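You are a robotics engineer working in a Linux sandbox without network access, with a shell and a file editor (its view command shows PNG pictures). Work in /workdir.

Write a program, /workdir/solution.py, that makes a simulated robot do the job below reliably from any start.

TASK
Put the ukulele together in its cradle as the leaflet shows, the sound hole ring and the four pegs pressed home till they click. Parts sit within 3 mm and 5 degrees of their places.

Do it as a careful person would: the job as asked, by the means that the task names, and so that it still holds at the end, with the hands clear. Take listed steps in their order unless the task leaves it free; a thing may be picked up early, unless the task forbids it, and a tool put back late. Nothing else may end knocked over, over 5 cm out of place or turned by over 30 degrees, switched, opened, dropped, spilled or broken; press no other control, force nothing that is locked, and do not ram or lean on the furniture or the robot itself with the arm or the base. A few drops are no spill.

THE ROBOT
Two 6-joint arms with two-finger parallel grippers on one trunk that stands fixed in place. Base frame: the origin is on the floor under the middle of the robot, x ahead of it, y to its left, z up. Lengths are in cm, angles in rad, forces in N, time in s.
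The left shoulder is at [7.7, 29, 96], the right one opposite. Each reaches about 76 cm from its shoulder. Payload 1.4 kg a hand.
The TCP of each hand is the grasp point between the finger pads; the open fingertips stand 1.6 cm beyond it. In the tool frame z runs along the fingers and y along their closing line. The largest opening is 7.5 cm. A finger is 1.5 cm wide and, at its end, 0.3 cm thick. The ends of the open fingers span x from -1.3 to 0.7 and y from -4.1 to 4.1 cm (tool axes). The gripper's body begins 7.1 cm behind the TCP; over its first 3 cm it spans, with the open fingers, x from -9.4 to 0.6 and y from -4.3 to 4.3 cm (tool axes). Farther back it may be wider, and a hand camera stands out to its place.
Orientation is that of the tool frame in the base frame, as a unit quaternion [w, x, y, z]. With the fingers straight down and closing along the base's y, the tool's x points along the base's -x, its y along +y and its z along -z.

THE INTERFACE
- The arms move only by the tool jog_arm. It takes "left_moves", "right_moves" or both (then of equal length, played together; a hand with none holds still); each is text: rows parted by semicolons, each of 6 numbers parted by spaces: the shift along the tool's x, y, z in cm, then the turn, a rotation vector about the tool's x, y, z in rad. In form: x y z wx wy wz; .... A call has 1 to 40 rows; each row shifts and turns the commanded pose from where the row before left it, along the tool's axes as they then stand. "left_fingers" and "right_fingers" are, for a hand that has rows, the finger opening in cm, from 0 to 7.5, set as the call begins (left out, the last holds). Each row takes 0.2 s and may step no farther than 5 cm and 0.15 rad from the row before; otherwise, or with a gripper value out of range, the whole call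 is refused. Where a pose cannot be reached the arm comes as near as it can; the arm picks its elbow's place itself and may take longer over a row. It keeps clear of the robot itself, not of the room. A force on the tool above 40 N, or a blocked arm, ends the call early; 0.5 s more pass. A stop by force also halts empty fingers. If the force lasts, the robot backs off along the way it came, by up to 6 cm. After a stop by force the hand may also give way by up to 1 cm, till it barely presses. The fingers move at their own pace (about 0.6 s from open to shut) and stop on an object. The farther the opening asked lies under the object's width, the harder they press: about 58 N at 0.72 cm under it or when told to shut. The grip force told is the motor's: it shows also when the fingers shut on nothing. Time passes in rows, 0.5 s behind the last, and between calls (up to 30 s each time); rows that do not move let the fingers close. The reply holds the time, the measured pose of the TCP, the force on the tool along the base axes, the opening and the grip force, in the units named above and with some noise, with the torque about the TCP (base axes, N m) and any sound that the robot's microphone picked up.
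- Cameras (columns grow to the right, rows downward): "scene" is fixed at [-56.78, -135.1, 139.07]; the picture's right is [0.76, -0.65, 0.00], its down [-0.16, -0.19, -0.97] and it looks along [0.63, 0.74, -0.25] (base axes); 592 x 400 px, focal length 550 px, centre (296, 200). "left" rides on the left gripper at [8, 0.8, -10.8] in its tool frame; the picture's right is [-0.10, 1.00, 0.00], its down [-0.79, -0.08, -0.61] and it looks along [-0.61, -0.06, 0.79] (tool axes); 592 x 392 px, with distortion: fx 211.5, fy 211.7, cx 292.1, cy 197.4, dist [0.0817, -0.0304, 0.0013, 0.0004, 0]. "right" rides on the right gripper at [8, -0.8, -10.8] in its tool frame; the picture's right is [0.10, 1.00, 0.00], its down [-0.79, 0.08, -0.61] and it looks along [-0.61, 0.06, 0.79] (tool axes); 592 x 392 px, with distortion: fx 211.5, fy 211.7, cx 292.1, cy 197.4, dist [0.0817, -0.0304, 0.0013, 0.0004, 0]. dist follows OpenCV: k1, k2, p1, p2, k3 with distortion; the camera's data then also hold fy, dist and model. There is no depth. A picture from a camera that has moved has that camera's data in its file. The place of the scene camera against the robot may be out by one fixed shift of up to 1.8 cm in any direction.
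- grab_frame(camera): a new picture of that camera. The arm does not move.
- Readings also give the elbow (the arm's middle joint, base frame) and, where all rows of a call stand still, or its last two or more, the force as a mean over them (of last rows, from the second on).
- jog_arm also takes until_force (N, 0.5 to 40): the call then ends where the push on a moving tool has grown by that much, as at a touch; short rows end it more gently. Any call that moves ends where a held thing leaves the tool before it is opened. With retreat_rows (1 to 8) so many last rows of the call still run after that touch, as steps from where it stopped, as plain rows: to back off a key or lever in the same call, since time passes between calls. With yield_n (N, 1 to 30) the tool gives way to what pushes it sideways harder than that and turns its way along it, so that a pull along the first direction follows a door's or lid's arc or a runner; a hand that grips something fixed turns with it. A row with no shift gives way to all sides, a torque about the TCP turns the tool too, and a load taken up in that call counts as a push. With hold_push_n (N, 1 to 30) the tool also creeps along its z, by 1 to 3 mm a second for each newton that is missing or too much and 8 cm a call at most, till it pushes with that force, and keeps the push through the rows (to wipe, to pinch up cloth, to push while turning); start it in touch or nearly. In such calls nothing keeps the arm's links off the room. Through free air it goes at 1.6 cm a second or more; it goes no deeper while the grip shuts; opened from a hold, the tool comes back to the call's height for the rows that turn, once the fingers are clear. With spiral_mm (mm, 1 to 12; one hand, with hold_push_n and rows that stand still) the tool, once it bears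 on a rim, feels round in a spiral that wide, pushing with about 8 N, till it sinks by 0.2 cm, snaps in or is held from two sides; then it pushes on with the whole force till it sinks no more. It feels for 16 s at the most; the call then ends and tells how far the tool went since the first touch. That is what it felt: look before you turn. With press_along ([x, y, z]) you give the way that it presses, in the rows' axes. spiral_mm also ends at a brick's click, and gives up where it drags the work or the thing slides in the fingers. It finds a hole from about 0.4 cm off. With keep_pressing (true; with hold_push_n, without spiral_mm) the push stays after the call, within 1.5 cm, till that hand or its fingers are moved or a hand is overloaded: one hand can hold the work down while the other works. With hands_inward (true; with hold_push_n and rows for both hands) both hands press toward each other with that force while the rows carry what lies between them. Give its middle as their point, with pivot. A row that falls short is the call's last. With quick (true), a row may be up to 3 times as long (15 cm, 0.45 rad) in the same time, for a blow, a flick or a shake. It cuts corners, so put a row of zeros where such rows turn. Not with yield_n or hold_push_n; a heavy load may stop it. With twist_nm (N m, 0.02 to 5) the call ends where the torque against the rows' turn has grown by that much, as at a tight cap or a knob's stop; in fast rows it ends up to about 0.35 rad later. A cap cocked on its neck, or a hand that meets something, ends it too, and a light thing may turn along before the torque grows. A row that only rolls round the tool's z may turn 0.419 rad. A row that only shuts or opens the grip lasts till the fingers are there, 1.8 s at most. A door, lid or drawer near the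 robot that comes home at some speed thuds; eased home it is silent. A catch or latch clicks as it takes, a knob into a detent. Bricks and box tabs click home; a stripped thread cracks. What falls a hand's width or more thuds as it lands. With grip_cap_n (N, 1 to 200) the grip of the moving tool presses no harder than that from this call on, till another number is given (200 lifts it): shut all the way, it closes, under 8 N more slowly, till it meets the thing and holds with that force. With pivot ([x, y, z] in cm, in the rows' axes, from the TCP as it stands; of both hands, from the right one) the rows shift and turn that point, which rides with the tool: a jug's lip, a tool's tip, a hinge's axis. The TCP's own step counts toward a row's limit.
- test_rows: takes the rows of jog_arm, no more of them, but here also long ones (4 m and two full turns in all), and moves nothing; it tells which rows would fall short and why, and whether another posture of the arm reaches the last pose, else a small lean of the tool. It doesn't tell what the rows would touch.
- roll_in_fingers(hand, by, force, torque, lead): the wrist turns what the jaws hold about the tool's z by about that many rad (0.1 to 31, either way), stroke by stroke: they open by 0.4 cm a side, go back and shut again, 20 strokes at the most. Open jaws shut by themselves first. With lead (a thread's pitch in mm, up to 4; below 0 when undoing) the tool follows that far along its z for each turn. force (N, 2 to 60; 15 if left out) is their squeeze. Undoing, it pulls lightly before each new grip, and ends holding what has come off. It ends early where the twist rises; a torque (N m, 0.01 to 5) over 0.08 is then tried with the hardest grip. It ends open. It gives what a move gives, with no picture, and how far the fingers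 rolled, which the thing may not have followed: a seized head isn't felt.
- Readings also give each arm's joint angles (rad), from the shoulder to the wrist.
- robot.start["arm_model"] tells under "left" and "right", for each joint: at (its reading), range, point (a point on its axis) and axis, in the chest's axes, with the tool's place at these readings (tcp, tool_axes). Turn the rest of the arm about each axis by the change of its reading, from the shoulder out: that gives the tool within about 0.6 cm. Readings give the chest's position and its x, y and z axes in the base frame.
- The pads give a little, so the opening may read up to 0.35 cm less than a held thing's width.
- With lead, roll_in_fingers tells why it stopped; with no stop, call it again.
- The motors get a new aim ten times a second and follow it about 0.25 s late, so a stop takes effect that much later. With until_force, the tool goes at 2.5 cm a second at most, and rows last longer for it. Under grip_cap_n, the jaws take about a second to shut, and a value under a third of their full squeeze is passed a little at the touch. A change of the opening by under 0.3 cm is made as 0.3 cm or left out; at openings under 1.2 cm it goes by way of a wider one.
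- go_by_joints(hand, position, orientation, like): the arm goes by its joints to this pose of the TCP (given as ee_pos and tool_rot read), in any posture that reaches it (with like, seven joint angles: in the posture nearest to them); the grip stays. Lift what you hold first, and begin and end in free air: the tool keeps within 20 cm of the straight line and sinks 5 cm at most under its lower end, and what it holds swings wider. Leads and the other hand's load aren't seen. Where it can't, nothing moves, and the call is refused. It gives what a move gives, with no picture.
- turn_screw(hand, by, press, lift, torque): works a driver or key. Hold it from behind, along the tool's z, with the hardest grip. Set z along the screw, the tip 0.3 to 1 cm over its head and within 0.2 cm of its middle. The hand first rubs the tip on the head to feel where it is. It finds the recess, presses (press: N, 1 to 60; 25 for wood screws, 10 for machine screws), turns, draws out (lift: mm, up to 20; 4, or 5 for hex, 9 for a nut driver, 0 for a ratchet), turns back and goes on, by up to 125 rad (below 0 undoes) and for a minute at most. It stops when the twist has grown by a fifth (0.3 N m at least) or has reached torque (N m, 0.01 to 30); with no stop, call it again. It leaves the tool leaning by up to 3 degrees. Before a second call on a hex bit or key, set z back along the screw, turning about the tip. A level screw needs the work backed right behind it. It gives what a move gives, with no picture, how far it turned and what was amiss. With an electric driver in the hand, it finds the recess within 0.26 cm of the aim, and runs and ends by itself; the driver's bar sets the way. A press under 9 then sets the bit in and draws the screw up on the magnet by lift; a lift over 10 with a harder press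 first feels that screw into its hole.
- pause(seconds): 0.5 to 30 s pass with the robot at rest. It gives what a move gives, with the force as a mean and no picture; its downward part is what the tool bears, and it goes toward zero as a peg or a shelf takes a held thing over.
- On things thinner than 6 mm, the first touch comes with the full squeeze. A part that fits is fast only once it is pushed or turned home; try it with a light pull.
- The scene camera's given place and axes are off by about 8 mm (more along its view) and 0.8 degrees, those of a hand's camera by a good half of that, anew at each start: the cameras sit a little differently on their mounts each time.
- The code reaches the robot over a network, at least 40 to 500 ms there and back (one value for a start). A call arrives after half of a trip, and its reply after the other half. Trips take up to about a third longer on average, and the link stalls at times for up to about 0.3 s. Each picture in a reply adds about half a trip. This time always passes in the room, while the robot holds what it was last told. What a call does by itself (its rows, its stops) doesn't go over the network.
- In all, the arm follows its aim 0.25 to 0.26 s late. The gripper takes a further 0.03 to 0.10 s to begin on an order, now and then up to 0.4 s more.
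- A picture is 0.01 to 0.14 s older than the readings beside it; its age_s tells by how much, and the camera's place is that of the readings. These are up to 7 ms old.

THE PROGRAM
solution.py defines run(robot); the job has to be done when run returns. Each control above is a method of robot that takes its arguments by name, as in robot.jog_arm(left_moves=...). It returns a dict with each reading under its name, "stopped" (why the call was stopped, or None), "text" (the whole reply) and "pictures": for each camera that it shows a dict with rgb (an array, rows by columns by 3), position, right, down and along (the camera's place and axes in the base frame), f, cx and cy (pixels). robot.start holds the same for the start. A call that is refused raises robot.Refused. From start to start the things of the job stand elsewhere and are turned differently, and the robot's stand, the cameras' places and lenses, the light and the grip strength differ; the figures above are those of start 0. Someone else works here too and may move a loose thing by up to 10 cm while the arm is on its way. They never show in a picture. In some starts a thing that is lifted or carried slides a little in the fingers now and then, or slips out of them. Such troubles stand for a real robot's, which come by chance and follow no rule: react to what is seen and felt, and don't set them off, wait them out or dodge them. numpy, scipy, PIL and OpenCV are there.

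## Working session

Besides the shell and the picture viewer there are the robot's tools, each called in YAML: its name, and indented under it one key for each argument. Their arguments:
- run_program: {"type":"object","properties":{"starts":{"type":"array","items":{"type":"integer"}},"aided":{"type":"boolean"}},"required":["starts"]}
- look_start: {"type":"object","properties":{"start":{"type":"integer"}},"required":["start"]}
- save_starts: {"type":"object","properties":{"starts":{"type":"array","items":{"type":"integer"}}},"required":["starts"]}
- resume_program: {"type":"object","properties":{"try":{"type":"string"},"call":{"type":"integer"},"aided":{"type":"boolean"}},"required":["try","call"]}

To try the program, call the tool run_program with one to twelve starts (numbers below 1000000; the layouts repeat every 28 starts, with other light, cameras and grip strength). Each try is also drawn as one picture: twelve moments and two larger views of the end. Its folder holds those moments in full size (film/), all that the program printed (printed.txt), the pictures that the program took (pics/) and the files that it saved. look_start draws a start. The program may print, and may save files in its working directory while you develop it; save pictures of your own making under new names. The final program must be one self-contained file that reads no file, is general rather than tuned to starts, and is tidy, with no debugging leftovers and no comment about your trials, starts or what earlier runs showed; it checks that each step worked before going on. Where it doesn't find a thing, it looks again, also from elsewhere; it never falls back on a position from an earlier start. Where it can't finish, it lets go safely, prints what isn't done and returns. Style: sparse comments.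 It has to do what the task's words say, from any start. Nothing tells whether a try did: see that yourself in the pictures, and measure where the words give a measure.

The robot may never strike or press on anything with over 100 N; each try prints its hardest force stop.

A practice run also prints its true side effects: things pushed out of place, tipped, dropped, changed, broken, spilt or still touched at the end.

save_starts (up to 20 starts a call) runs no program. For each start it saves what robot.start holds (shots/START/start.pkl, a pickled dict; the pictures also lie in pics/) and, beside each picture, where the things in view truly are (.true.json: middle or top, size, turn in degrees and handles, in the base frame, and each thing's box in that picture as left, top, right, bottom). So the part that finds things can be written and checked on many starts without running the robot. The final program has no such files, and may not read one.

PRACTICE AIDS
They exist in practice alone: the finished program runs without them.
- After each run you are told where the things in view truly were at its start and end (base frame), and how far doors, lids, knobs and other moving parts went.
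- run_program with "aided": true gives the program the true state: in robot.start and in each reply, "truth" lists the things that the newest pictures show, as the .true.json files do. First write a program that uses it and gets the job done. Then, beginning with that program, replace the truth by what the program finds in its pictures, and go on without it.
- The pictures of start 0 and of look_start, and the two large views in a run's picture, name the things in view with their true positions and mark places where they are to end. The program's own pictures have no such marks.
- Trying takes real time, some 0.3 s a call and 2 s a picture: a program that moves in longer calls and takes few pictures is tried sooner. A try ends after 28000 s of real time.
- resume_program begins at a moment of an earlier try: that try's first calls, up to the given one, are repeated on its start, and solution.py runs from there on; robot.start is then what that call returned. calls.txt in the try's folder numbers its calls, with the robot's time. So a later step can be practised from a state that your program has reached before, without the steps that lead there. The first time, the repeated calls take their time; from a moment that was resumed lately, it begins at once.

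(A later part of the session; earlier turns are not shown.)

```bash
cd /workdir/dev; cat src/a_base.py src/d_arm.py src/f_parts.py
```

```text
"""Assembles the ukulele kit.

Lengths are in cm. The world frame is the work board's: its origin lies on the board under the
middle of the body, x points away from the robot, y to the body's tail, z up.
"""
import collections
import copy
import itertools

import cv2
import numpy as np
from scipy.spatial import ConvexHull, cKDTree
from scipy.spatial.transform import Rotation

DEG = np.pi / 180
X, Y, Z = np.eye(3)


def rot(vector):
    return Rotation.from_rotvec(vector).as_matrix()


def rotvec(matrix):
    return Rotation.from_matrix(matrix).as_rotvec()


def pose(place=(0, 0, 0), turn=None):
    T = np.eye(4)
    T[:3, 3] = place
    if turn is not None:
        T[:3, :3] = turn
    return T


def inv(T):
    return pose(-T[:3, :3].T @ T[:3, 3], T[:3, :3].T)


def step(d):
    return pose(d[:3], rot(d[3:]))


def gap(A, B):
    """The shift and turn, in A's axes, that lead from pose A to pose B."""
    D = inv(A) @ B
    return np.r_[D[:3, 3], rotvec(D[:3, :3])]


def apply(T, points):
    return np.asarray(points, float) @ T[:3, :3].T + T[:3, 3]


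def backed(T, distance):
    return T @ pose(-distance * Z)


def moved(T, by):
    return pose(by) @ T


def turned_about(point, turn):
    return pose(point, turn) @ pose(np.negative(point))


def norm(vectors):
    return np.linalg.norm(vectors, axis=-1)


def unit(vectors):
    return vectors / (norm(vectors)[..., None] + 1e-12)


def spread(shift, turn):
    """Covariance of a pose from deviations in cm and degrees."""
    return np.diag(np.r_[np.broadcast_to(shift, 3), np.broadcast_to(turn, 3) * DEG] ** 2)


LOG = open('log.txt', 'w') if __name__ != 'S' else None #DEV
def log(*a): #DEV
    if LOG: print(*[np.array2string(np.asarray(x), precision=2, suppress_small=True, max_line_width=200, floatmode='fixed') if isinstance(x, (float, np.ndarray, np.floating)) else x for x in a], file=LOG, flush=True) #DEV
# ---------------------------------------------------------------- arms

LINKS, ELBOW_SET, TOOL = np.array([26.39, 25.22, 7.38]), .2407, np.array([4.4, 0, 16.63])
LIMITS = np.array([(-2.583, 1.17), (-1.535, 2.059), (ELBOW_SET, 3.054), (-1.535, 1.535), (.035, 3.106), (-2.059, 2.059)])
STIFFNESS = np.array([8000, 8000, 8000, 1000, 1000, 1000])  # N cm per rad
FRICTION = np.array([5.5, 12, 4.5, 4, 4.5, 5]) / 1000  # rad by which a joint trails its command
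PLAY = np.array([1.2, 1.5, 2, 4.5, 4.5, 3]) / 1000
SWIVEL, BACKLASH = np.eye(6)[0], .0027
SIDES = dict(left=1, right=-1)


class Trouble(Exception):
    """A step went wrong; the job looks anew and tries again."""


def shoulder(side):
    return np.array([6, 30 * side, 95.98])


def forward(side, q):
    swivel, pitch = rot(-side * q[0] * Z), np.cumsum(q[1:4]) - (0, ELBOW_SET, 0)
    wrist = shoulder(side) + swivel @ (2 + LINKS @ np.sin(pitch), 0, LINKS @ np.cos(pitch))
    R = swivel @ rot(pitch[2] * Y) @ rot(-side * (q[4] - np.pi / 2) * X) @ rot(-side * q[5] * Z)
    return pose(wrist + R @ TOOL, R)


def backward(side, T):
    """Joint angles for one or many tool poses; the elbow is straight where a pose is too far."""
    R = T[..., :3, :3]
    x, y, z = np.moveaxis(T[..., :3, 3] - R @ TOOL - shoulder(side), -1, 0)
    swivel = np.arctan2(y, x)
    c, s = np.cos(swivel)[..., None], np.sin(swivel)[..., None]
    out, across = c * R[..., 0, :] + s * R[..., 1, :], c * R[..., 1, :] - s * R[..., 0, :]
    pitch = (np.arctan2(out[..., 2], R[..., 2, 2]) + np.pi / 2) % (2 * np.pi) - np.pi / 2
    r, z = np.hypot(x, y) - 2 - LINKS[2] * np.sin(pitch), z - LINKS[2] * np.cos(pitch)
    a, b = LINKS[:2]
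    bend = np.arccos(np.clip((r * r + z * z - a * a - b * b) / (2 * a * b), -1, 1))
    lift = np.arctan2(r, z) - np.arctan2(b * np.sin(bend), a + b * np.cos(bend))
    return np.stack([-side * swivel, lift, bend + ELBOW_SET, pitch - lift - bend - ELBOW_SET,
                     np.pi / 2 + side * np.arcsin(np.clip(across[..., 2], -1, 1)),
                     -side * np.arctan2(across[..., 0], across[..., 1])], -1)


def leeway(q):
    """How far, in rad, the nearest joint is from its limit; the elbow has to stay a little bent."""
    return np.minimum(q - LIMITS[:, 0] - (0, 0, .2, 0, 0, 0), LIMITS[:, 1] - q).min(-1)


def jacobian(function, x):
    T = function(x)
    return np.array([gap(T, function(x + 1e-5 * e)) for e in np.eye(len(x))]).T / 1e-5


def leaning(heading, lean):
    """The tool's turn with the camera behind the fingers, which lean forward from straight down."""
    return rot(heading * Z) @ rot(-lean * Y) @ np.diag([-1., 1, -1])


def camera_pose(picture):
    axes = Rotation.from_matrix(np.array([picture['right'], picture['down'], picture['along']]).T)
    return pose(picture['position'], axes.as_matrix())


def eased(count):
    return (1 - np.cos(np.arange(1, count + 1) * np.pi / count)) / 2


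class Arm:
    """One arm. Its true pose is the read one plus errors that are learnt from every picture:
    the base's place, joint offsets, the tool's seat, the swivel's backlash and the joints' momentary play.

    `aim` holds the joint angles that the present command would give in free air;
    `exit`, while the hand is at work, the shift that takes it clear.
    """

    def __init__(self, robot, name):
        self.robot, self.name, self.side = robot, name, SIDES[name]
        self.errors = np.r_[-59, -13, -74.9, np.zeros(19)]
        self.cov = np.diag(np.r_[10, 10, .6, .02, .02, .02, .07, .05, .05, [.1] * 3, [.008] * 3, .001, PLAY] ** 2)
        self.swivel = self.slack = 0
        self.read(robot.start)
        self.aim, self.lead, self.held, self.heard = self.q, np.zeros(6), None, ''
        self.exit, self.mismatches, self.partner = None, 0, None
        self.mount = inv(forward(self.side, self.q - BACKLASH * self.slack * SWIVEL)) @ camera_pose(robot.start['pictures'][name])

    def read(self, reply):
        self.opening = reply[self.name + '_opening']
        q = np.delete(reply[self.name + '_joint angles'], 2)
        J = jacobian(lambda q: pose(forward(self.side, q)[:3, 3]), q)[:3]
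        q += J.T @ np.linalg.solve(J @ J.T + 200 * np.eye(3), reply[self.name + '_ee_pos'] - forward(self.side, q)[:3, 3])
        self.slack = np.clip(self.slack - (q[0] - self.swivel) / max(BACKLASH + self.errors[15], .0005), -1, 1)
        self.swivel, self.q = q[0], q + BACKLASH * self.slack * SWIVEL

    def offsets(self, errors):
        return errors[3:9] + errors[15] * self.slack * SWIVEL + errors[16:]

    def pose_at(self, q, errors=None):
        e = self.errors if errors is None else errors
        return moved(forward(self.side, q + self.offsets(e)) @ step(e[9:15]), e[:3])

    @property
    def T(self):
        return self.pose_at(self.q)

    def joints(self, T):
        T = T @ inv(step(self.errors[9:15]))
        T[..., :3, 3] -= self.errors[:3]
        q = backward(self.side, T)
        return np.where(q[..., 2:3] > ELBOW_SET, q - self.offsets(self.errors), q)

    def doubt(self):
        H = jacobian(lambda e: self.pose_at(self.q, e), self.errors)
        return H, H @ self.cov @ H.T

    def learn(self, T, cov):
        self.errors[16:] = 0
        H, before = self.doubt()
        before = before + spread(.003, .01)
        for _ in range(4):
            self.errors = self.errors + self.cov @ H.T @ np.linalg.solve(before, gap(self.T, T))
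        after = self.cov - self.cov @ H.T @ np.linalg.solve(before + cov + spread(.05, .1), H @ self.cov)
        self.cov[:16, :16] = after[:16, :16]

    def rebased(self, M):
        """The errors for a world frame whose points are M times the present ones."""
        errors, place = self.errors.copy(), shoulder(self.side) + self.errors[:3]
        errors[:3] += apply(M, place) - place
        errors[3] -= self.side * rotvec(M[:3, :3])[2]
        return errors

    def unlearn(self):
        self.cov[:4, :4] += np.diag([1.2, 1.2, .1, .025]) ** 2

    def steps(self, a, b):
        """Tool poses from joint angles a to b, each within one row of the last."""
        d = gap(forward(self.side, a), forward(self.side, b))
        if norm(d[:3]) < 4.5 and norm(d[3:]) < .14:
            return [forward(self.side, b)]
        return self.steps(a, (a + b) / 2) + self.steps((a + b) / 2, b)

    def send(self, commands, opening, rest):
        commands = np.clip(commands, LIMITS[:, 0] + .005, LIMITS[:, 1] - .005)
        poses = [forward(self.side, commands[0])] + [T for a, b in zip(commands, commands[1:]) for T in self.steps(a, b)]
        rows = [gap(A, B) for A, B in zip(poses, poses[1:])] + [np.zeros(6)] * rest
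        fingers = {} if opening is None else {self.name + '_fingers': float(np.clip(opening, 0, 7.5))}
        for k in range(0, len(rows), 40):
            text = ';'.join(' '.join('%.5f' % n for n in row) for row in rows[k:k + 40])
            reply = self.robot.jog_arm(**{self.name + '_moves': text}, **fingers)
            self.read(reply)
            self.heard += reply['text'].lower()
            [log('    !', l) for l in reply['text'].split('\n') if not l.strip().startswith(('left_', 'right_', 'time_s', 'chest', 'left joints allow', 'right joints allow', 'stops so far', 'head pan', 'truth'))] #DEV
            if reply['stopped'] or 'as far as the arm can' in reply['text']:
                for arm in (self, self.partner) if reply['stopped'] else (self,):
                    arm.read(reply)
                    arm.aim, arm.lead = arm.q, np.zeros(6)
                if "robot's body" in reply['text']:
                    self.exit = np.array([4, 2 * self.side, 1.])
                raise Trouble('the %s arm was stopped: %s' % (self.name, reply['stopped'] or 'out of reach'))

    def drive(self, path, opening=None, rest=1, loaded=False):
        """Follows joint angles, leading each joint by its friction."""
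        start, commands = self.q, [self.aim + self.lead]
        for q in path:
            self.lead = np.clip(self.lead + 3 * (q - self.aim), -FRICTION, FRICTION)
            self.aim = q
            commands.append(q + self.lead)
        self.send(commands, opening, rest)
        if not loaded:
            moved = ((self.q - start) * np.sign(self.lead) > .002) & (abs(self.lead) > .9 * FRICTION)
            self.lead = np.where(moved, self.lead, np.clip(self.lead + self.aim - self.q, -FRICTION, FRICTION))
            self.aim = self.q

    def swing(self, q, opening=None):
        d = gap(self.T, self.pose_at(q))
        count = 2 + int(max(norm(d[:3]) / 2.5, norm(d[3:]) / .085, abs(q - self.q).max() / .085))
        self.drive(self.aim + eased(count)[:, None] * (q - self.aim), opening, rest=2)

    def line(self, T, pace=1., opening=None, loaded=False):
        start = self.pose_at(self.aim)
        d = gap(start, T)
        count = 1 + int(max(norm(d[:3]) / pace, norm(d[3:]) / (.05 * pace)))
        path = self.joints(np.array([start @ step(share * d) for share in eased(count)]))
        if leeway(path[-1]) < -.15:
            raise Trouble('a pose is out of reach of the %s arm' % self.name)
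        self.drive(path, opening, loaded=loaded)

    def retreat(self, T, pace=1., opening=None):
        """Goes to a pose, or as much nearer to the shoulder as the reach demands."""
        inward = unit((shoulder(self.side) + self.errors[:3] - T[:3, 3]) * (1, 1, 0))
        options = np.array([moved(T, d * inward) for d in (0, .5, 1, 1.5, 2, 3, 4)])
        self.line(options[np.minimum(leeway(self.joints(options)), -.1).argmax()], pace, opening)

    def follow(self, poses, opening=None, rest=1):
        """Moves as from the first pose through the others, and keeps whatever load the tool bears."""
        q = self.joints(np.array(poses))
        self.drive(self.aim + q[1:] - q[0], opening, rest, loaded=True)

    def miss(self, T, points, way):
        """How far points of the tool are from where pose T wants them; less counts along the way."""
        off = apply(self.T, points) - apply(T, points)
        return max(norm(off - .7 * np.outer(off @ way, way)).max(), 4 * norm(gap(T, self.T)[3:]))

    def settle(self, T, points, way, tolerance, tries=8):
        for k in range(tries):
            if self.miss(T, points, way) < tolerance * (1 + k / tries):
                return
            self.line(T)

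    def grip(self, opening):
        self.drive([], opening, rest=2, loaded=True)

    def short_of(self, T, points, way):
        return np.mean((apply(T, points) - apply(self.T, points)) @ way)

    def advance(self, T, points, way, beyond=0., stride=.25, steer_till=-9., patience=.9, most=9., bearing=0 * Z, until=lambda: False):
        """Goes along the way to pose T in small steps, steering sideways until it is `steer_till` short.

        Ends `beyond` past T, or where the tool has stood still while its command went on by `patience`, or trails
        it by `most`. A push along `bearing` is left as it is. Returns whether the tool was held back.
        """
        mark = commanded = self.short_of(T, points, way)
        stalled = 0
        while True:
            T = moved(T, -self.short_of(T, points, bearing) * bearing)
            left = self.short_of(T, points, way)
            log('  adv', left, stalled, left - commanded, (apply(self.T, points) - apply(moved(T, -left * way), points)).mean(0), apply(self.T, points).mean(0), gap(T, self.T)[3:] / DEG, truth(self.held)) #DEV
            if left < mark - .12:
                mark, stalled = left, 0
            held_back = stalled > patience or left - commanded > most
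            if left < .04 - beyond or held_back or until():
                return held_back
            onward = min(stride, max(left + beyond, .15))
            stalled, commanded = stalled + onward, commanded - onward
            here, ahead = self.joints(np.array([moved(T, -d * way) for d in (left, left - onward)]))
            self.drive([self.aim + ahead - here + .8 * (here - self.q) * (left > steer_till)], loaded=True)

    def pushes(self, T, point, way, stride, sway=0., rise=0.):
        """Pushes a point of the tool along the way toward pose T; yields after each step the force and the distance left.

        What the tool falls short of each step turns into force. The soft joints are commanded ahead by what
        that force bends them, so the push stays straight. `sway` rocks the tool about the point when it sticks,
        and `rise` is the share of the force that is added upward.
        """
        line = lambda left, tilt=0 * Z: moved(T, -left * way) @ turned_about(point, rot(T[:3, :3].T @ tilt))
        left, force = self.short_of(T, point[None], way), 0
        offset, side = self.q - self.joints(line(left)), unit(np.cross(way, (1, 1, 0)))
        while True:
            J = jacobian(lambda q: pose(apply(self.pose_at(q), point)), self.q)[:3]
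            bend = J.T @ (way + rise * Z) / STIFFNESS
            tilts = [sway * rot(a * way) @ side for a in np.arange(9) * np.pi / 4 if sway and force > 1] + [0 * Z]
            self.drive(self.joints(np.array([line(left - stride, tilt) for tilt in tilts])) + offset + force * bend, loaded=True)
            before, left = left, self.short_of(T, point[None], way)
            force = max(force + (stride - before + left) / (way @ J @ (J.T @ way / STIFFNESS)), 0)
            log('  press', self.name[0], force, left, apply(self.T, point) - apply(line(left), point), T[:3, :3] @ gap(T, self.T)[3:] / DEG, truth(self.held)) #DEV
            yield force, left

    def press(self, T, point, way, limit, beyond=.3, stride=.4, sway=0.):
        """Pushes till the point is `beyond` pose T, meets `limit` N or clicks."""
        self.heard = ''
        for force, left in self.pushes(T, point, way, stride, sway):
            if force > limit or left < -beyond or self.clicked():
                return

    def clicked(self):
        return 'snap' in self.heard or 'click' in self.heard

    def relax(self):
        while abs(self.aim - self.q).max() > .04:
            self.drive(np.linspace(self.aim, self.q, 4)[1:], loaded=True)
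        self.drive([self.q])
TRUTH = {} #DEV
def truth(part): #DEV
    t = sorted([t for t in TRUTH.get('now', []) if part and t['name'].endswith(part.name)], key=lambda t: -t['centre'][2])[:1] + [t for t in TRUTH.get('now', []) if t['name'].endswith(TRUTH.get('also', ('?',)))] #DEV
    return ' '.join('T%s y%s t%s' % (t['centre'], t['yaw'], t['tilt']) for t in t) #DEV
# ---------------------------------------------------------------- the kit

PADS = np.array([0, 0, 1.2])
HALF_TURNS = [pose(turn=rot(np.pi * axis)) for axis in (0 * Z, Z, X, Y)]
RESTING = {kind: [rot(angle * DEG * X) for angle in dict(neck=[5], nut=[0, 90], saddle=[0, 90]).get(kind, [0])] for kind in SHAPES}
HOLDERS = dict(neck=[pose((-16.5, -17.95, NECK_DEPTH))], fretboard=[pose((-18, 19.41, .8))], nut=[pose((-3.5, 20.5, .75))],
               saddle=[pose((4, 20.5, .75))], peg=[pose((x, -44.4, 1.6), rot(np.pi / 2 * Z)) for x in PEG_RESTS])
NUT_TILT = 8 * DEG * X
FIRM = dict(peg=(.04, .35), nut=(.08, 2.5))  # how little these slide in the fingers from picture to picture
SYMMETRIES = dict(ring=[pose(turn=rot(a * DEG * Z)) for a in range(0, 360, 15)], peg=HALF_TURNS[::2], nut=HALF_TURNS[:2], saddle=HALF_TURNS[:2])


class Part(Thing):
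    def __init__(self, kind):
        super().__init__(kind, SHAPES[kind])
        self.found, self.flat, self.handled, self.seat = False, False, False, None
        self.last_seen, self.not_at, self.tried = None, [], []
        self.middle = (self.shape.low + self.shape.high) / 2

    def doubt(self, shift, turn, upright=True):
        """Covariance of the pose from deviations about the part's middle, in the axes it is given in or its own."""
        R = self.T[:3, :3].T if upright else np.eye(3)
        A = np.block([[R, np.cross(np.eye(3), self.middle) @ R], [np.zeros((3, 3)), R]])
        return A @ spread(shift, turn) @ A.T

    def loosen(self, shift, turn):
        """Allows for a move; a part that lies flat can only slide."""
        freedom = .08 if self.flat else 1
        self.cov = self.cov + self.doubt((shift, shift, shift * freedom), (turn * freedom, turn * freedom, turn))

    def slide(self, shift, turn):
        """Covariance of the pose of a part that may have slid between the pads."""
        R = self.T[:3, :3].T
        A = np.block([[R, R @ np.cross(np.eye(3), PADS - self.T[:3, 3])], [np.zeros((3, 3)), R]])
        return A @ spread((shift, .03, shift), (.6, turn, .6)) @ A.T

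    def expect(self, watched):
        """Allows for what the part may have done since the last picture."""
        if self.riding:
            self.cov = self.slide(*FIRM[self.name]) if self.name in FIRM else self.cov + self.slide(.1, 4)
        elif self.name == 'body':
            self.move_to(step(.7 * gap(np.eye(4), self.T) * (1, 1, 0, 0, 0, 1)))
            self.cov = spread((.1, .1, .01), (.03, .1, 1)) if watched else spread((.05, .05, .01), (.03, .05, .2))
        elif self.seat:
            yaw = np.clip(gap(self.seat.T, self.T)[5], -3 * DEG, 3 * DEG)
            self.move_to(self.seat.T @ pose(turn=rot(yaw * Z)))
            self.cov = spread((.04, .08, .03), (.2, .6, 2) if watched else (.15, .5, .3))
        else:
            self.loosen(*((.1, 1.) if watched else (.02, .2)))

    @property
    def points(self):
        return apply(self.T, self.shape.points)

    @property
    def place(self):
        return apply(self.T, self.middle)

    def floor(self):
        """The height of the board or the table, if all of the part is over one of them."""
        over = (abs(self.points[:, :2] - (-6.5, -14)) < (16, 40)).all(1)
        return 0 if over.all() else None if over.any() else TABLE_Z


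# How far a part may seem off its place, along the seat's axes and in degrees: to be home, and to be on its way there.
HOME = dict(fretboard=(.4, .45, .22, 3), nut=(.16, .3, .2, 10), bridge=(.35, .35, .22, 4), saddle=(.35, .3, .2, 8))
STARTED = dict(neck=(1, .6, 3, 9), fretboard=(.25, .3, .42, 3), nut=(.7, .25, .4, 12), ring=(.3, .3, .75, 7),
               bridge=(.25, .25, .42, 5), saddle=(.25, .2, .4, 8), peg=(4.5, .8, .8, 20))


class Seat:
    """Where a part belongs on its carrier. It goes in along `way` and engages `entry` cm before it is home.
    `probes` are the points of the part that have to meet. `felt` tells that it was felt or heard to go home."""

    def __init__(self, kind, carrier, T, entry, probes, way=-Z):
        self.kind, self.carrier, self.local, self.entry = kind, carrier, T, entry
        self.probes, self.local_way = np.array(probes, float), way
        self.part, self.felt, self.presses = None, False, 0

    @property
    def T(self):
        return self.carrier.T @ self.local

    @property
    def way(self):
        return self.T[:3, :3] @ self.local_way

    def turn_of(self, T):
        """Of the ways round that the part may sit, the nearest to a pose."""
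        return min(SYMMETRIES.get(self.kind, [np.eye(4)]), key=lambda turn: norm(gap(self.T @ turn, T)[3:]))

    def misfit(self, part):
        """How far a part's middle is off its place along the seat's axes, and by how many degrees it is turned."""
        angles = gap(self.T @ self.turn_of(part.T), part.T)[3:] * (1, 1, self.kind != 'ring')
        return np.r_[apply(inv(self.T), part.place) - part.middle, norm(angles) / DEG]

    def holds(self, part, limits=STARTED):
        return (abs(self.misfit(part)) < limits[self.kind]).all()

    def hanging(self, peg):
        """The pose of a peg that sits in this hole as deep as it seems to, drooping a little."""
        left = -self.misfit(peg)[0]
        return self.T @ turned_about(-3.8 * X, rot(-2 * DEG * Y)) @ pose(-left * X) @ self.turn_of(peg.T)


def seats_of(body, neck, bridge):
    """In the leaflet's order."""
    seats = [Seat('neck', body, pose((0, -12, TOP)), NECK_DEPTH, [(0, 0, -NECK_DEPTH), (0, 1.5, -NECK_DEPTH)]),
             Seat('fretboard', neck, pose(), .52, [(0, y, 0) for y in NECK_PINS]),
             Seat('nut', neck, pose((0, np.mean(GROOVE), -.32)), .84, [(-1.8, 0, 0), (1.8, 0, 0)]),
             Seat('ring', body, pose((0, SOUND_HOLE_Y, TOP)), .78, [(0, 0, -.78)]),
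             Seat('bridge', body, pose((0, BRIDGE_PIN[1], TOP)), .52, [(-BRIDGE_PIN[0], 0, 0), (BRIDGE_PIN[0], 0, 0)]),
             Seat('saddle', bridge, pose((0, -.51, .3)), .5, [(-2.2, 0, 0), (2.2, 0, 0)])]
    for k in (0, 2, 1, 3):
        T = pose((0, PEG_HOLES[k], PEG_HOLE_Z)) @ HALF_TURNS[k % 2] @ pose((4.38 - HEAD_HALF) * X)
        seats.append(Seat('peg', neck, T, 4.38, [(0, 0, 0)], X))
    return seats


class Grasps:
    """Poses of the tool in a part's axes, with the part's width between the pads, a cost, the part's axis that
    points up, and whether the grasp serves to fit the part. The hand may approach askew, with a wider span:
    the closing fingers then turn a light part in line."""

    def __init__(self, kind):
        self.rows = []
        getattr(self, kind)()
        self.T, self.approach, self.width, self.span, self.cost, self.up, self.final = map(np.array, zip(*self.rows))

    def add(self, centre, closing, width, height, bite, cost=0., tilts=(0,), tilt_cost=0., up=Z, final=True, watch=None,
            skew=np.eye(4), spare=0.):
        """Grasps across a section of the part; the fingers end `bite` below its top, lean about
        their closing line and may be tilted about the part's length. The camera should stand toward `watch`."""
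        pad = np.array([(x, 0, z) for z in np.linspace(-1, 1.5, 26) for x in np.linspace(-.6 - .86 * (1.5 - z), .6, 15)])
        for y, tilt, lean in itertools.product((closing, -closing), sorted({s * t for t in tilts for s in (-1, 1)}), np.arange(-60, 61, 7.5)):
            B = np.array([np.cross(up, y), y, -up]).T @ rot(tilt * DEG * X)
            c, s, turned = np.cos(tilt * DEG), abs(np.sin(tilt * DEG)), pad @ rot(lean * DEG * Y).T
            depth = turned[:, 2] - turned[:, 2].max() + bite
            shift = (-turned[(depth > 0) & (depth < height), 0].mean(), 0, (width * s - height * c) / 2 + bite - turned[:, 2].max())
            T = pose(centre + B @ shift, B @ rot(lean * DEG * Y))
            unseen = 0 if watch is None else max(9 - (apply(T, (8, 0, -10.8)) - centre) @ watch, 0)
            across, total = width * c + height * s, cost + tilt_cost * abs(tilt) + (lean / 55) ** 2 + .2 * unseen
            self.rows.append((T, skew @ T, across, across + spare, total, up, final))

    def neck(self):
        for y in (-2, -3, -4.5, -6, -9, -12):
            self.add((0, y, -.35), X, 4.4 + .044 * y, .7, 1.2, .25 * abs(y + 2), (0, 7), .12, watch=Y)

    def fretboard(self):
        for y in (-2.5, -5, -7.5, -10, -12.5):
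            self.add((0, y, .26), X, 4.38 + .046 * y, .52, .38, .1 * abs(y + 7.5), (0, 7), .08)

    def strip(self, length, thickness, bite):
        middle = itertools.product([0], (0, 15, -15, 30, -30), (0, 12, -12, 24, -24, 36, -36))
        ends = itertools.product((length / 3, -length / 3), (0, 15, -15), (24, -24, 36, -36))
        for x, yaw, tilt in (*middle, *ends):
            self.add((x, 0, .55), Y, thickness, 1.1, bite, .08 * abs(yaw) + .06 * abs(tilt), final=not x,
                     skew=turned_about((x, 0, .75), rot(yaw * DEG * Z) @ rot(tilt * DEG * X)), spare=.025 * abs(yaw) + .006 * abs(tilt))
        self.add((0, 0, .55), X, length, 1.1, .6, 1., final=length > 4)
        for up, flip in itertools.product((Y, -Y), (0, np.pi)):
            for yaw in (0, 8, -8):
                self.add((0, 0, .92), X, length, thickness, thickness - .02, 1. + .15 * abs(yaw), up=up, final=False,
                         skew=turned_about(.55 * Z, rot((flip + yaw * DEG) * Y)), spare=.02 * abs(yaw))
        for up, yaw in itertools.product((Y, -Y), (0, 15, -15, 30, -30)):
            self.add((0, 0, .55), Z, 1.1, thickness, thickness - .02, 1. + .08 * abs(yaw), up=up, final=False,
                     skew=turned_about(.55 * Z, rot(yaw * DEG * Y)), spare=.025 * abs(yaw))

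    def nut(self):
        self.strip(3.6, .51, .27)

    def saddle(self):
        self.strip(4.4, .3, .42)

    def ring(self):
        for a in range(0, 180, 15):
            self.add((0, 0, .16), rot(a * DEG * Z)[0], 5.6, .32, .6)

    def bridge(self):
        self.add((0, 0, .4), Y, 2.18, .8, .62)
        self.add((0, 0, .4), X, 6.8, .8, .62, 2.)
        for x in (-1.6, 1.6):
            self.add((x, 0, .4), Y, 2.18, .8, .62, .6)

    def peg(self):
        self.add((-6.3, 0, 0), Y, 1.9, .64, .62)
        self.add((-3.1, 0, 0), Y, .65, .65, .62, 3., (0, 12, 24, 36), .02, final=False)


GRASPS = {kind: Grasps(kind) for kind in SHAPES if kind != 'body'}
```

```bash
cd /workdir/dev; cat src/b_shapes.py src/g_space.py
```

```text
# ---------------------------------------------------------------- shapes

FELT, WOOD, ROSE, BONE, BLACK, MAPLE, CREAM, TABLE, BRASS, HAND, DARK, ROOM = range(12)
COLOURS = np.array([(77, 100, 118), (163, 93, 52), (76, 52, 42), (195, 190, 175), (38, 38, 40),
                    (157, 127, 82), (186, 166, 131), (134, 103, 77), (155, 140, 52), (58, 56, 53),
                    (36, 16, 5), (150, 140, 115)], float)


def area_vector(loop):
    return np.cross(loop, np.roll(loop, -1, -2)).sum(-2) / 2


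def level(outline, z):
    return np.c_[outline, np.full(len(outline), z)]


def circle(radius, x=0., y=0., n=12):
    a = (np.arange(n) + .5) * 2 * np.pi / n
    return np.c_[np.cos(a), np.sin(a)] * radius * (1 + 3.3 / n ** 2) + (x, y)


def rectangle(x0, x1, y0, y1):
    return np.array([(x0, y0), (x1, y0), (x1, y1), (x0, y1)], float)


def mirrored(half):
    half = np.array(half, float)
    return np.r_[half, half[::-1] * (-1, 1)]


def rounded(line):
    pairs = np.stack([.75 * line[:-1] + .25 * line[1:], .25 * line[:-1] + .75 * line[1:]], 1)
    return np.r_[line[:1], pairs.reshape(-1, 2)[1:-1], line[-1:]]


class Shape:
    """A solid as flat faces, with the edges between them."""

    def __init__(self):
        self.faces, self.edges, self.bold = [], [], None

    def loft(self, rings, material, bore=None):
        rings = np.array(rings, float)
        axis = unit(area_vector(rings[0]))
        if axis @ (rings[-1] - rings[0]).sum(0) < 0:
            rings, axis = rings[:, ::-1], -axis
        walls = [rings]
        if bore is not None:
            bore = np.array(bore, float)
            walls.append(bore[:, ::-1] if area_vector(bore[0]) @ axis > 0 else bore)
        self.faces.append(([w[0][::-1] for w in walls], -axis, material))
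        self.faces.append(([w[-1] for w in walls], axis, material))
        for w in walls:
            ahead = np.roll(w, -1, 1)
            quads = np.stack([w[:-1], ahead[:-1], ahead[1:], w[1:]], 2)
            normals = unit(area_vector(quads))
            self.faces += [([q], n, material) for q, n in zip(quads.reshape(-1, 4, 3), normals.reshape(-1, 3))]
            cap = np.broadcast_to(axis, normals[:1].shape)
            around = np.stack([w, ahead, np.r_[-cap, normals], np.r_[normals, cap]], 2)
            along = np.stack([w[:-1], w[1:], np.roll(normals, 1, 1), normals], 2)
            self.edges += [around.reshape(-1, 4, 3), along.reshape(-1, 4, 3)]
        return self

    def prism(self, outline, z0, z1, material, bore=None):
        bore = None if bore is None else [level(bore, z0), level(bore, z1)]
        return self.loft([level(outline, z0), level(outline, z1)], material, bore)

    def box(self, x0, x1, y0, y1, z0, z1, material):
        return self.prism(rectangle(x0, x1, y0, y1), z0, z1, material)

    def pin(self, x, y, z):
        return self.loft([level(circle(r, x, y, 8), z + h) for r, h in ((v(0.22), 0), (v(0.21), v(0.36)), (v(0.16), v(0.52)))], BONE)

    def mark(self, loop, normal, material, hole=None):
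        loops = [l if (area_vector(l) @ normal > 0) == (k == 0) else l[::-1]
                 for k, l in enumerate([loop] if hole is None else [loop, hole])]
        loops = [l + .004 * normal for l in loops]
        self.faces.append((loops, normal, material))
        for l in loops:
            self.edges.append(np.stack([l, np.roll(l, -1, 0), 0 * l + normal, 0 * l - normal], 1))
        return self

    def done(self):
        fans = [[(f[0][0], a, b) for l in f for a, b in zip(l, np.roll(l, -1, 0))][1:] if len(f) > 1 else
                [(f[0][0], a, b) for a, b in zip(f[0][1:-1], f[0][2:])] for f, _, _ in self.faces]
        self.triangles = np.array([t for fan in fans for t in fan])
        self.counts = np.array([len(fan) for fan in fans])
        self.centres = np.array([f[0].mean(0) for f, _, _ in self.faces])
        self.normals = np.array([n for _, n, _ in self.faces])
        self.materials = np.array([m for _, _, m in self.faces])
        self.edges = np.concatenate(self.edges)
        self.sharp = (self.edges[:, 2] * self.edges[:, 3]).sum(1) < .65
        self.low, self.high = self.edges[:, :2].min((0, 1)), self.edges[:, :2].max((0, 1))
        self.points = np.concatenate([np.linspace(a, b, 1 + int(norm(b - a)), endpoint=False) for a, b in self.edges[:, :2]])
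        self.points = self.points[np.unique(np.round(self.points / .4), axis=0, return_index=True)[1]]
        return self

    def cast(self, origin, rays):
        """Depth and face number where rays from one point first meet the solid."""
        depth, face = np.full(len(rays), np.inf), np.zeros(len(rays), int)
        ends = (np.array([self.low - .01, self.high + .01]) - origin)[:, None] / (rays + 1e-12)
        near = np.flatnonzero(ends.max(0).min(1) > np.maximum(ends.min(0).max(1), 0))
        height = ((self.centres - origin) * self.normals).sum(1)
        front = np.flatnonzero(height < 0)
        if len(near) and len(front):
            corners = self.triangles[np.repeat(height < 0, self.counts)] - origin
            sides = np.cross(corners, np.roll(corners, -1, 1))
            volume = (sides[:, 0] * corners[:, 2]).sum(1)
            sign = np.where(abs(volume) > 1e-9, np.sign(volume), 0)
            sides, d = (sides * sign[:, None, None]).astype(np.float32), rays[near].T.astype(np.float32)
            inside = (sides[:, 0] @ d >= 0) & (sides[:, 1] @ d >= 0) & (sides[:, 2] @ d >= 0)
            starts = np.cumsum(self.counts[front]) - self.counts[front]
            f, r = np.nonzero(np.add.reduceat(inside * sign.astype(np.int8)[:, None], starts, dtype=np.int8))
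            f, r = front[f], near[r]
            t = abs(height[f] / ((self.normals[f] * rays[r]).sum(1) - 1e-12))
            order = np.argsort(-t)
            depth[r[order]], face[r[order]] = t[order], f[order]
        return depth, face


TOP = 5.6
TABLE_Z = -.9
SOUND_HOLE_Y = v(-3.54)
BRIDGE_PIN = (v(2.8), v(5.14))
NECK_PINS = (v(-3.31), v(-14.93))
NECK_DEPTH = v(4.15)
GROOVE = (v(-17.87), v(-18.47))
HEAD_HALF = 2.3
PEG_HOLES = v(-21.18) + v(-2.09) * np.arange(4)
PEG_HOLE_Z = v(-0.92)
BUTTON_TO_SLOT = 4.03
PEG_RESTS = -6.7 + 4.2 * np.arange(4)


def board_shape():
    s = Shape().box(-22.5, 9.5, -54, 26, TABLE_Z, 0, TABLE).done()
    s.materials[1] = FELT
    return s


def table_shape():
    return Shape().box(-29, 50, -90, 60, TABLE_Z - 3, TABLE_Z, TABLE).done()


def body_shape():
    side = rounded(np.array([
        (.5, v(11.84)), (2, v(11.74)), (3.6, v(11.41)), (5, v(10.77)), (v(6.34), 9.8), (v(7.35), 8.4), (v(7.82), 6.8),
        (v(7.98), 5.2), (v(7.63), 3.5), (v(7.05), 1.8), (v(6.25), 0), (v(5.39), -1.4), (v(5.1), -2.7), (v(5.49), -4.2),
        (v(5.79), -6), (v(6.13), -7.8), (v(5.81), -9.2), (v(5.2), -10.4), (4.1, v(-11.36)), (2.8, v(-11.9)), (2, -12)]))
    s = Shape().prism(mirrored(side), 0, TOP - NECK_DEPTH, WOOD)
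    s.prism(mirrored(np.r_[side, [(v(0.79), -12), (v(1.19), v(-10.41))]]), TOP - NECK_DEPTH, TOP, WOOD)
    s.mark(level(circle(v(2.12), 0, SOUND_HOLE_Y, 24), TOP), Z, DARK)
    return s.pin(BRIDGE_PIN[0], BRIDGE_PIN[1], TOP).pin(-BRIDGE_PIN[0], BRIDGE_PIN[1], TOP).done()


def cradle_shape():
    s, height, radius = Shape(), v(2.12), v(0.73)
    for x, y in ((v(6.21), v(-2.2)), (v(5.64), v(-11.33)), (v(6.91), v(10.54))):
        s.prism(circle(radius, x, y), 0, height, MAPLE).prism(circle(radius, -x, y), 0, height, MAPLE)
    return s.done()


def crutch_shape(x, y0, y1, outer, inner, seat, top):
    outline = mirrored([(outer, 0), (outer, top), (inner, top), (inner, seat)]) + (x, 0)
    return Shape().loft([level(outline, y)[:, [0, 2, 1]] for y in (y0, y1)], MAPLE).done()


def peg_rests_shape():
    s, fork = Shape(), mirrored([(v(0.78), 0), (v(0.8), v(1.72)), (v(0.42), v(1.73)), (.3, 1.3)])
    y0, y1, half, y2, y3, top = v(-45.2), v(-46.04), v(0.38), v(-49.93), v(-51.31), v(1.25)
    for x in PEG_RESTS:
        s.loft([level(fork + (x, 0), y)[:, [0, 2, 1]] for y in (y0, y1)], MAPLE)
        s.box(x - half, x + half, y3, y2, 0, top, MAPLE)
    return s.done()


def holder_shape(x, length):
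    return Shape().box(x - length, x + length, 19.7, 21.3, 0, v(1.06), MAPLE).done()


def rails_shape():
    return Shape().box(-19.8, -16.2, 19, 20, 0, .8, MAPLE).box(-19.8, -16.2, 4, 5, 0, .8, MAPLE).done()


def neck_shape():
    """Origin: the middle of the shoulder's top edge."""
    def section(y, half, side, depth, foot, top=0.):
        return level(mirrored([(half, top), (half, -side), (.8 * half + .2 * foot, -.4 * side - .6 * depth), (foot, -depth)]), y)[:, [0, 2, 1]]

    wide, narrow, thick, floor = v(2.2), v(1.81), v(1.82), v(-0.32)
    half = lambda y: wide + (narrow - wide) * y / GROOVE[0]
    s = Shape().loft([section(0, wide, v(0.87), NECK_DEPTH, v(0.65)), section(-1.5, half(-1.5), v(0.56), NECK_DEPTH, v(0.9)),
                      section(-3.2, half(-3.2), v(0.66), v(1.53), v(0.9)), section(-5, half(-5), v(0.48), v(1.28), v(1)),
                      section(GROOVE[0], narrow, v(0.28), v(1.57), v(0.57))], WOOD)
    s.prism(mirrored([(v(1.15), 1.5), (v(0.77), 0)]), -NECK_DEPTH, 0, WOOD)
    s.box(-narrow, narrow, GROOVE[1], GROOVE[0], -thick, floor, WOOD)
    head = mirrored([(narrow, GROOVE[1]), (HEAD_HALF, v(-19.85)), (HEAD_HALF, v(-28.94)), (v(0.74), -30)])
    half_slot, y0, y1 = v(1.19), v(-20.19), v(-28.37)
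    s.prism(head, -thick, 0, WOOD, mirrored([(half_slot - .25, y0), (half_slot, y0 - .25), (half_slot, y1 + .25), (half_slot - .25, y1)]))
    for k, y in enumerate(PEG_HOLES):
        side = 1 if k % 2 else -1
        bushing, bore = (level(circle(r, y, PEG_HOLE_Z), side * HEAD_HALF)[:, [2, 0, 1]] for r in (v(0.58), v(0.36)))
        s.mark(bushing, side * X, BRASS, bore).mark(bore, side * X, DARK)
    return s.pin(0, NECK_PINS[0], 0).pin(0, NECK_PINS[1], 0).done()


def fretboard_shape():
    """Origin: on the underside, over the neck's origin."""
    end, top = v(-17.91), v(0.52)
    s = Shape().prism(mirrored([(v(2.26), end + 21), (v(1.78), end)]), 0, top, ROSE)
    for y in NECK_PINS:
        s.mark(level(circle(v(0.22), 0, y), top), Z, DARK)
    s.bold, half = sum(map(len, s.edges)), .07
    for y in v(-17.92) + v(34.57) * (1 - 2 ** (-np.arange(1, 16) / 12)):
        s.mark(level(rectangle(-1.75, 1.75, y - half, y + half), top + .04), Z, BONE)
    return s.done()


def strip_shape(length, thickness, material):
    return Shape().box(-length / 2, length / 2, -thickness / 2, thickness / 2, 0, 1.1, material).done()


def ring_shape():
    """Origin: the middle of the flange's underside."""
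    top, foot, inner = v(0.32), v(-0.78), circle(v(1.77), n=28)
    outside = [level(circle(r, n=28), z) for r, z in ((2.08, foot), (2.08, 0), (2.8, 0), (2.8, top))]
    s = Shape().loft(outside, BONE, [level(inner, foot), level(inner, top)])
    return s.mark(level(circle(v(2.37), n=28), top), Z, BLACK, level(circle(v(2.19), n=28), top)).done()


def bridge_shape():
    """Origin: on the underside, between the pin holes."""
    top, y0, y1 = v(0.8), v(-1.1), v(1.07)
    s = Shape().prism(mirrored([(3.25, y0), (3.4, y0 + .15), (3.4, y1 - .15), (3.25, y1)]), 0, top, ROSE)
    s.box(-v(2.22), v(2.14), v(0.3), v(1.03), top, v(0.91), CREAM)
    s.mark(level(rectangle(-v(2.25), v(2.23), v(-0.69), v(-0.33)), top), Z, DARK)
    for x in (-BRIDGE_PIN[0], BRIDGE_PIN[0]):
        s.mark(level(circle(v(0.22), x, 0), top), Z, DARK)
    return s.done()


def peg_shape():
    """Origin: the tip; the peg points along x."""
    turned = ((0, v(0.2)), (v(-0.27), v(0.29)), (v(-4.35), v(0.34)), (v(-4.38), v(0.53)), (v(-4.67), v(0.52)), (-5.1, v(0.41)))
    s = Shape().loft([level(circle(r), x)[:, [2, 0, 1]] for x, r in turned], BLACK)
    button = mirrored([(v(0.43), v(-5.12)), (.95, v(-5.69)), (.95, v(-6.88)), (v(0.45), -7.3)])[:, ::-1]
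    return s.prism(button, -v(0.31), v(0.32), BONE).done()


def finger_shape(side):
    """In the tool's axes, with the pad at y = 0."""
    cuts = ((v(1.49), v(0.62), v(-0.58), v(-0.01), v(0.26)), (v(-1.13), v(0.61), v(-2.84), v(0.05), v(0.73)), (-5.5, .6, v(-6.25), v(0.38), v(2.56)))
    return Shape().loft([level(rectangle(back, front, side * pad, side * thick), z) for z, front, back, pad, thick in cuts], HAND).done()


def palm_shape():
    s = Shape().box(-9.4, .9, -6.5, 6.5, -10, -6.25, HAND)
    return s.prism(circle(3.2, -4.4), -20, -10, HAND).done()


FIXTURES = dict(
    table=table_shape(), board=board_shape(), cradle=cradle_shape(),
    neck_rest=crutch_shape(0, v(-25.96), v(-28.05), v(2.93), v(2.41), v(3.79), v(4.92)),
    neck_stand=crutch_shape(-16.5, v(-31.99), v(-34.03), v(2.98), v(2.49), v(2.37), v(3.52)),
    peg_rests=peg_rests_shape(), nut_holder=holder_shape(-3.5, v(2.31)), saddle_holder=holder_shape(4, v(2.69)),
    rails=rails_shape())
SHAPES = dict(body=body_shape(), neck=neck_shape(), fretboard=fretboard_shape(), nut=strip_shape(3.6, v(0.51), BLACK),
              ring=ring_shape(), bridge=bridge_shape(), saddle=strip_shape(4.4, v(0.3), BONE), peg=peg_shape())
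FINGERS = {side: finger_shape(side) for side in (-1, 1)}
PALM = palm_shape()
# ---------------------------------------------------------------- room to move

CELL, CORNER, GRID = .1, np.array([-45, -80]), (800, 1350)
MARGINS, TRUNK = (.1, .2, .4, .8), (16, 24)
# The leaflet, and the leads that lie on either side of the board: x, y and height.
KEEP_OUT = ((15.5, 19, -34, 9, 4), (19, 30, -34, 9, 25), (-1.2, 30, 29.7, 55, .4), (-1.2, 30, -80, -57.6, .4))


def cells(points):
    i, j = np.moveaxis(((points[..., :2] - CORNER) / CELL).astype(int), -1, 0)
    return np.clip(i, 0, GRID[0] - 1), np.clip(j, 0, GRID[1] - 1)


def stamp(heights, shape, T):
    corners = apply(T, shape.points)
    (i0, i1), (j0, j1) = cells(np.array([corners.min(0) - .3, corners.max(0) + .5]))
    plan = np.stack(np.meshgrid(np.arange(i0, i1), np.arange(j0, j1), indexing='ij'), -1)
    eye = corners.mean(0) + 300 * Z
    rays = np.c_[(plan.reshape(-1, 2) + .5) * CELL + CORNER - eye[:2], np.full(plan.size // 2, -300.)]
    depth = shape.cast(apply(inv(T), eye), rays @ T[:3, :3])[0].reshape(plan.shape[:2])
    heights[i0:i1, j0:j1] = np.maximum(heights[i0:i1, j0:j1], eye[2] - 300 * depth)


def fill(heights, outline, z):
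    cv2.fillConvexPoly(heights, np.int32((outline - CORNER) / CELL)[:, ::-1].copy(), float(z))


def fixed_heights():
    heights = np.full(GRID, TABLE_Z, np.float32)
    fill(heights, rectangle(-22.5, 9.5, -54, 26), 0)
    for name, shape in [*FIXTURES.items(), ('body', SHAPES['body'])]:
        if name not in ('table', 'board'):
            stamp(heights, shape, np.eye(4))
    return heights


def hand_points():
    """Points on the fingertips and on the rest of the hand; the fourth number is the side that they open to."""
    def finger(levels):
        for z, side in itertools.product(levels, (-1, 1)):
            back, thick = (np.interp(z, (-5.5, -1.13, 1.49), values) for values in ((-6.25, -2.84, -.58), (2.56, .73, .26)))
            yield from ((x, side * y, z, side) for x in np.linspace(back, .62, 3 if z > -2 else 4) for y in (0, thick))

    carriers = [(x, side * 3.3, z, side) for x in (-9, -6, -3, .9) for z in (-6, -9) for side in (-1, 1)]
    palm = [(x, y, z, 0) for x in (-9.4, -4, .9) for y in (-4.7, -1.6, 1.6, 4.7) for z in (-7, -10)]
    camera = [(x, y, z, 0) for x, z in ((4, -11), (7, -10), (9, -9.8), (10.4, -11.4), (10, -13)) for y in (-2, 0, 2)]
    return np.array(list(finger((1.49, .9, .1)))), np.array([*finger((-1.13, -2.5, -4, -5.5)), *carriers, *palm, *camera])


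FIXED_HEIGHTS = fixed_heights()
TIPS, HULL = hand_points()


class Space:
    """The heights of all that is in the way, widened by several margins."""

    def __init__(self, placed, table):
        self.heights = FIXED_HEIGHTS.copy()
        for *sides, z in KEEP_OUT:
            fill(self.heights, apply(table, level(rectangle(*sides), 0))[:, :2], z)
        for shape, T in placed:
            stamp(self.heights, shape, T)
        widened = lambda r: cv2.dilate(self.heights, np.ones((2 * round(r / CELL) + 1,) * 2, np.uint8))
        self.fine = [widened(r) - .04 for r in MARGINS]
        self.coarse = [widened(3 * r) + 1.5 * r for r in MARGINS]

    @staticmethod
    def clear(maps, points):
        """How many of the margins each set of points keeps."""
        where = cells(points)
        return sum((points[..., 2] > m[where]).all(-1) for m in maps)

    def room(self, arm, T, opening, load=np.zeros((0, 3))):
        place = lambda p: p @ np.swapaxes(T[:, :3, :3], 1, 2) + T[:, None, :3, 3]
        opened = lambda p: place(p[:, :3] + np.multiply.outer(opening * np.ones(len(T)) / 2, np.outer(p[:, 3], Y)))
        wrist = place(-TOOL[None])
        ahead = unit((wrist - shoulder(arm.side) - arm.errors[:3]) * (1, 1, 0))
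        ahead = unit(np.cross(np.cross(T[:, None, :3, 2], ahead), T[:, None, :3, 2]))
        motors = [wrist + reach * ahead + 4 * d for reach in (0, 6) for d in (-Z, X, -X, Y, -Y)]
        hull = np.concatenate([opened(HULL), *motors], 1)
        at_trunk = (abs(hull[..., :2] - arm.errors[:2]) < TRUNK).all(-1).any(-1)
        return np.minimum(self.clear(self.fine, np.concatenate([opened(TIPS), place(load)], 1)), self.clear(self.coarse, hull)) * ~at_trunk


# ---------------------------------------------------------------- planning

GAP, HOVER = .6, 5.5
FINGERTIPS, TIP = np.array([(0, 0, 1.2)]), np.array([.6, 0, 1.49])
# Fixtures by which a hand can hold the board: the fingertips' place, the width, a cost.
HANDLES = dict(left=[((x, 20.5, .25), 1.6, cost) for x, cost in ((-4.6, .1), (-3.5, 0), (-2.4, .1), (2.8, .3), (4, .3))] + [((-18, 19.5, .2), 1., .8)],
               right=[((x, -27, z), 2.09, .2 * abs(x)) for x in (-1.5, 0, 1.5) for z in (1.8, 2.6)] + [((-16.5, -33, 1.), 2.04, 0)] +
                     [((x + .5, -45.62, .25), .84, -1.5) for x in PEG_RESTS[:2]])
HAND_LINES = (20, -27)
CRAMPED = np.array([np.inf, 2.2, 1, .3, 0])
Route = collections.namedtuple('Route', 'cost arm grasp target')


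def opening_for(width, gap=GAP):
    return np.minimum(width + 2 * gap, 7.5)


def strain(arm, poses, checks=()):
    """Cost of holding each of many stacks of tool poses; infinite out of reach or in collision."""
    slack = np.min([leeway(arm.joints(T)) for T in poses], 0)
    cost = np.where(slack > .02, 14 * np.maximum(.35 - slack, 0) ** 2, np.inf)
    for space, T, opening in checks:
        able = np.isfinite(cost)
        cost[able] += CRAMPED[space.room(arm, T[able], np.broadcast_to(opening, cost.shape)[able])] / len(checks)
    return cost


def strain_lying(arm, grasps, chosen, T, space=None, taking=True):
    """Cost of the chosen grasps on a part that lies at T (one pose or many)."""
    tool = T[..., None, :, :] @ (grasps.approach if taking else grasps.T)[chosen]
    checks = [(space, backed(tool, d), opening_for(grasps.span[chosen])) for d in ((0, 1.2) if space else ())]
    return strain(arm, [tool, backed(tool, HOVER), moved(tool, 2.5 * Z)], checks)


def strain_seated(arm, seat, space):
    """For each grasp, the least cost of fitting the part with it, and the part's turn in the seat for that."""
    grasps, turns = GRASPS[seat.kind], np.array(SYMMETRIES.get(seat.kind, [np.eye(4)]))
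    tool = (seat.T @ turns)[:, None] @ grasps.T
    ends = [moved(tool, -d * seat.way) for d in (dict(ring=.6, peg=.9).get(seat.kind, .28), seat.entry + 1)]
    opening = opening_for(grasps.width, .35)
    leant = (seat.T @ pose(turn=rot(NUT_TILT * (seat.kind == 'nut'))) @ turns)[:, None] @ grasps.T
    cost = strain(arm, [tool, leant, ends[1], backed(ends[0], 3)], [(space, T, opening) for T in ends])
    cost[:, ~grasps.final] = np.inf
    return cost.min(0), turns[cost.argmin(0)]


def free_spots(part, space, turn):
    """Poses in which the part can be put down on the board, and what it costs that they are cramped."""
    points = (part.shape.points - part.middle) @ turn.T
    height = -points[:, 2].min()
    spots = np.array([pose((x, y, height), rot(a * DEG * Z) @ turn) @ pose(-part.middle)
                      for x in np.arange(-19, -8, 2) for y in np.arange(-40, 23, 3) for a in range(0, 360, 30)])
    points = part.shape.points[::1 + len(points) // 150] @ np.swapaxes(spots[:, :3, :3], 1, 2) + spots[:, None, :3, 3]
    on_board = (abs(points[..., :2] - (-13.75, -14)) < (7.75, 39)).all((1, 2))
    room = space.clear(space.coarse, points + 1.25 * Z) * (space.clear(space.fine, points + .1 * Z) == 4) * on_board
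    return spots[room > 0], CRAMPED[room[room > 0]] / 2


def lies_on_side(part):
    return part.name in ('nut', 'saddle') and abs(part.T[2, 2]) < .6


def plan(arms, part, seat, space, later=None):
    """The best next move of a part: into its seat, or to a spot on the board from which that is easier.

    With `later`, the arms as they will stand to the board when the part is fitted, it is always to a spot.
    """
    grasps = GRASPS[part.name]
    on_floor = part.points[:, 2].min() < .3
    usable = (grasps.up @ part.T[2, :3] > .6) & (on_floor | (part.T[2, 2] < .97) | (grasps.span == grasps.width))
    if part.name == 'nut' and not on_floor:
        usable &= grasps.width < 3  # by its ends it would take the fretboard along
    upright = np.flatnonzero(usable)
    take, fit, routes = {}, {}, [Route(np.inf, None, None, None)]
    for arm, fitter in zip(arms, later or arms):
        tried = sum(1.2 * (norm(grasps.approach - grasps.approach[k]).sum(1) < 1.2) for other, k in part.tried if other is arm)
        take[arm] = np.full(len(grasps.T), np.inf)
        take[arm][upright] = (grasps.cost + tried)[upright] + strain_lying(arm, grasps, upright, part.T, space)
        cost, turns = strain_seated(fitter, seat, space)
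        k = (take[arm] + cost).argmin()
        routes += [] if later else [Route(take[arm][k] + cost[k], arm, k, (seat, turns[k]))]
        fit[fitter] = cost + grasps.cost + np.where(grasps.up[:, 2] > .6, 0, np.inf)
    best = min(routes, key=lambda route: route.cost)
    if best.cost < 3.5 or seat.holds(part) and (np.isfinite(best.cost) or part.name == 'peg'):
        return best

    def leg(costs, spots, space=None):
        table = np.full((len(spots), len(arms), len(grasps.T)), np.inf)
        for k, (arm, cost) in enumerate(costs.items()):
            chosen = np.argsort(cost)[:60]
            table[:, k, chosen] = cost[chosen] + strain_lying(arm, grasps, chosen, spots, space, False)
        return table.reshape(len(spots), len(arms) * len(grasps.T))

    ways = [(RESTING[part.name][0], fit)]
    if lies_on_side(part):
        raising = (grasps.up @ part.T[2, :3] > .6) & (grasps.T[:, 2, 2] < -.75) & (grasps.width > 3) & (grasps.span == grasps.width)
        ways.append((rot(np.sign(part.T[2, 1]) * np.pi / 2 * X), dict.fromkeys(arms, np.where(raising, 8, np.inf))))
    for turn, onward in ways:
        spots, extra = free_spots(part, space, turn)
        extra = extra + 2.5 + .004 * norm(part.place - spots[:, :3, :3] @ part.middle - spots[:, :3, 3])
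        first = np.argsort(extra + leg(take, spots).min(1) + leg(onward, spots).min(1).clip(0, 20))[:80]
        put, total = leg(take, spots[first], space), extra[first] + leg(onward, spots[first], space).min(1).clip(0, 20)
        for spot, costs, rest in zip(spots[first], put, total):
            k, grasp = divmod(costs.argmin(), len(grasps.T))
            routes.append(Route(costs.min() + rest, arms[k], grasp, spot))
    return min(routes, key=lambda route: route.cost)


def vice(side, lean, aside, span, free=0.):
    """The tool's pose, in the axes of a peg's seat, with one fingertip on the shaft inside the slot and the other
    a little lower, beyond the button. `span` is the distance from the slot's wall to the button's end."""
    R = rot(-np.arcsin(.6 / span) * Y) @ np.array([side * Y, side * X, -Z]).T @ rot(lean * DEG * Y)
    return pose((BUTTON_TO_SLOT - 7.3 + free) * X + R @ (aside, -side * (span / 2 + free), -1.84), R)


def plan_haul(arm, shifts, space):
    """The best hold on the board for sliding it along x by two shifts: its cost, shift, pose and width."""
    shift_at = np.poly1d(np.polyfit(HAND_LINES, shifts, 1))
    options = [(shift_at(place[1]), pose(place - R @ TIP, R), width, cost) for place, width, cost in HANDLES[arm.name]
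               for R in (leaning(0, lean * DEG) for lean in range(10, 50, 5))]
    shifts, poses, widths, costs = map(np.array, zip(*options))
    ends = np.array([moved(T, shift * X) for T, shift in zip(poses, shifts)])
    costs = costs - 6 * poses[:, 2, 2] + strain(arm, [backed(T, d) for T in (poses, ends) for d in (0, 3)],
                                                [(space, T, opening_for(widths)) for T in (poses, backed(poses, 1.2))])
    return [values[costs.argmin()] for values in (costs, shifts, poses, widths)]
```

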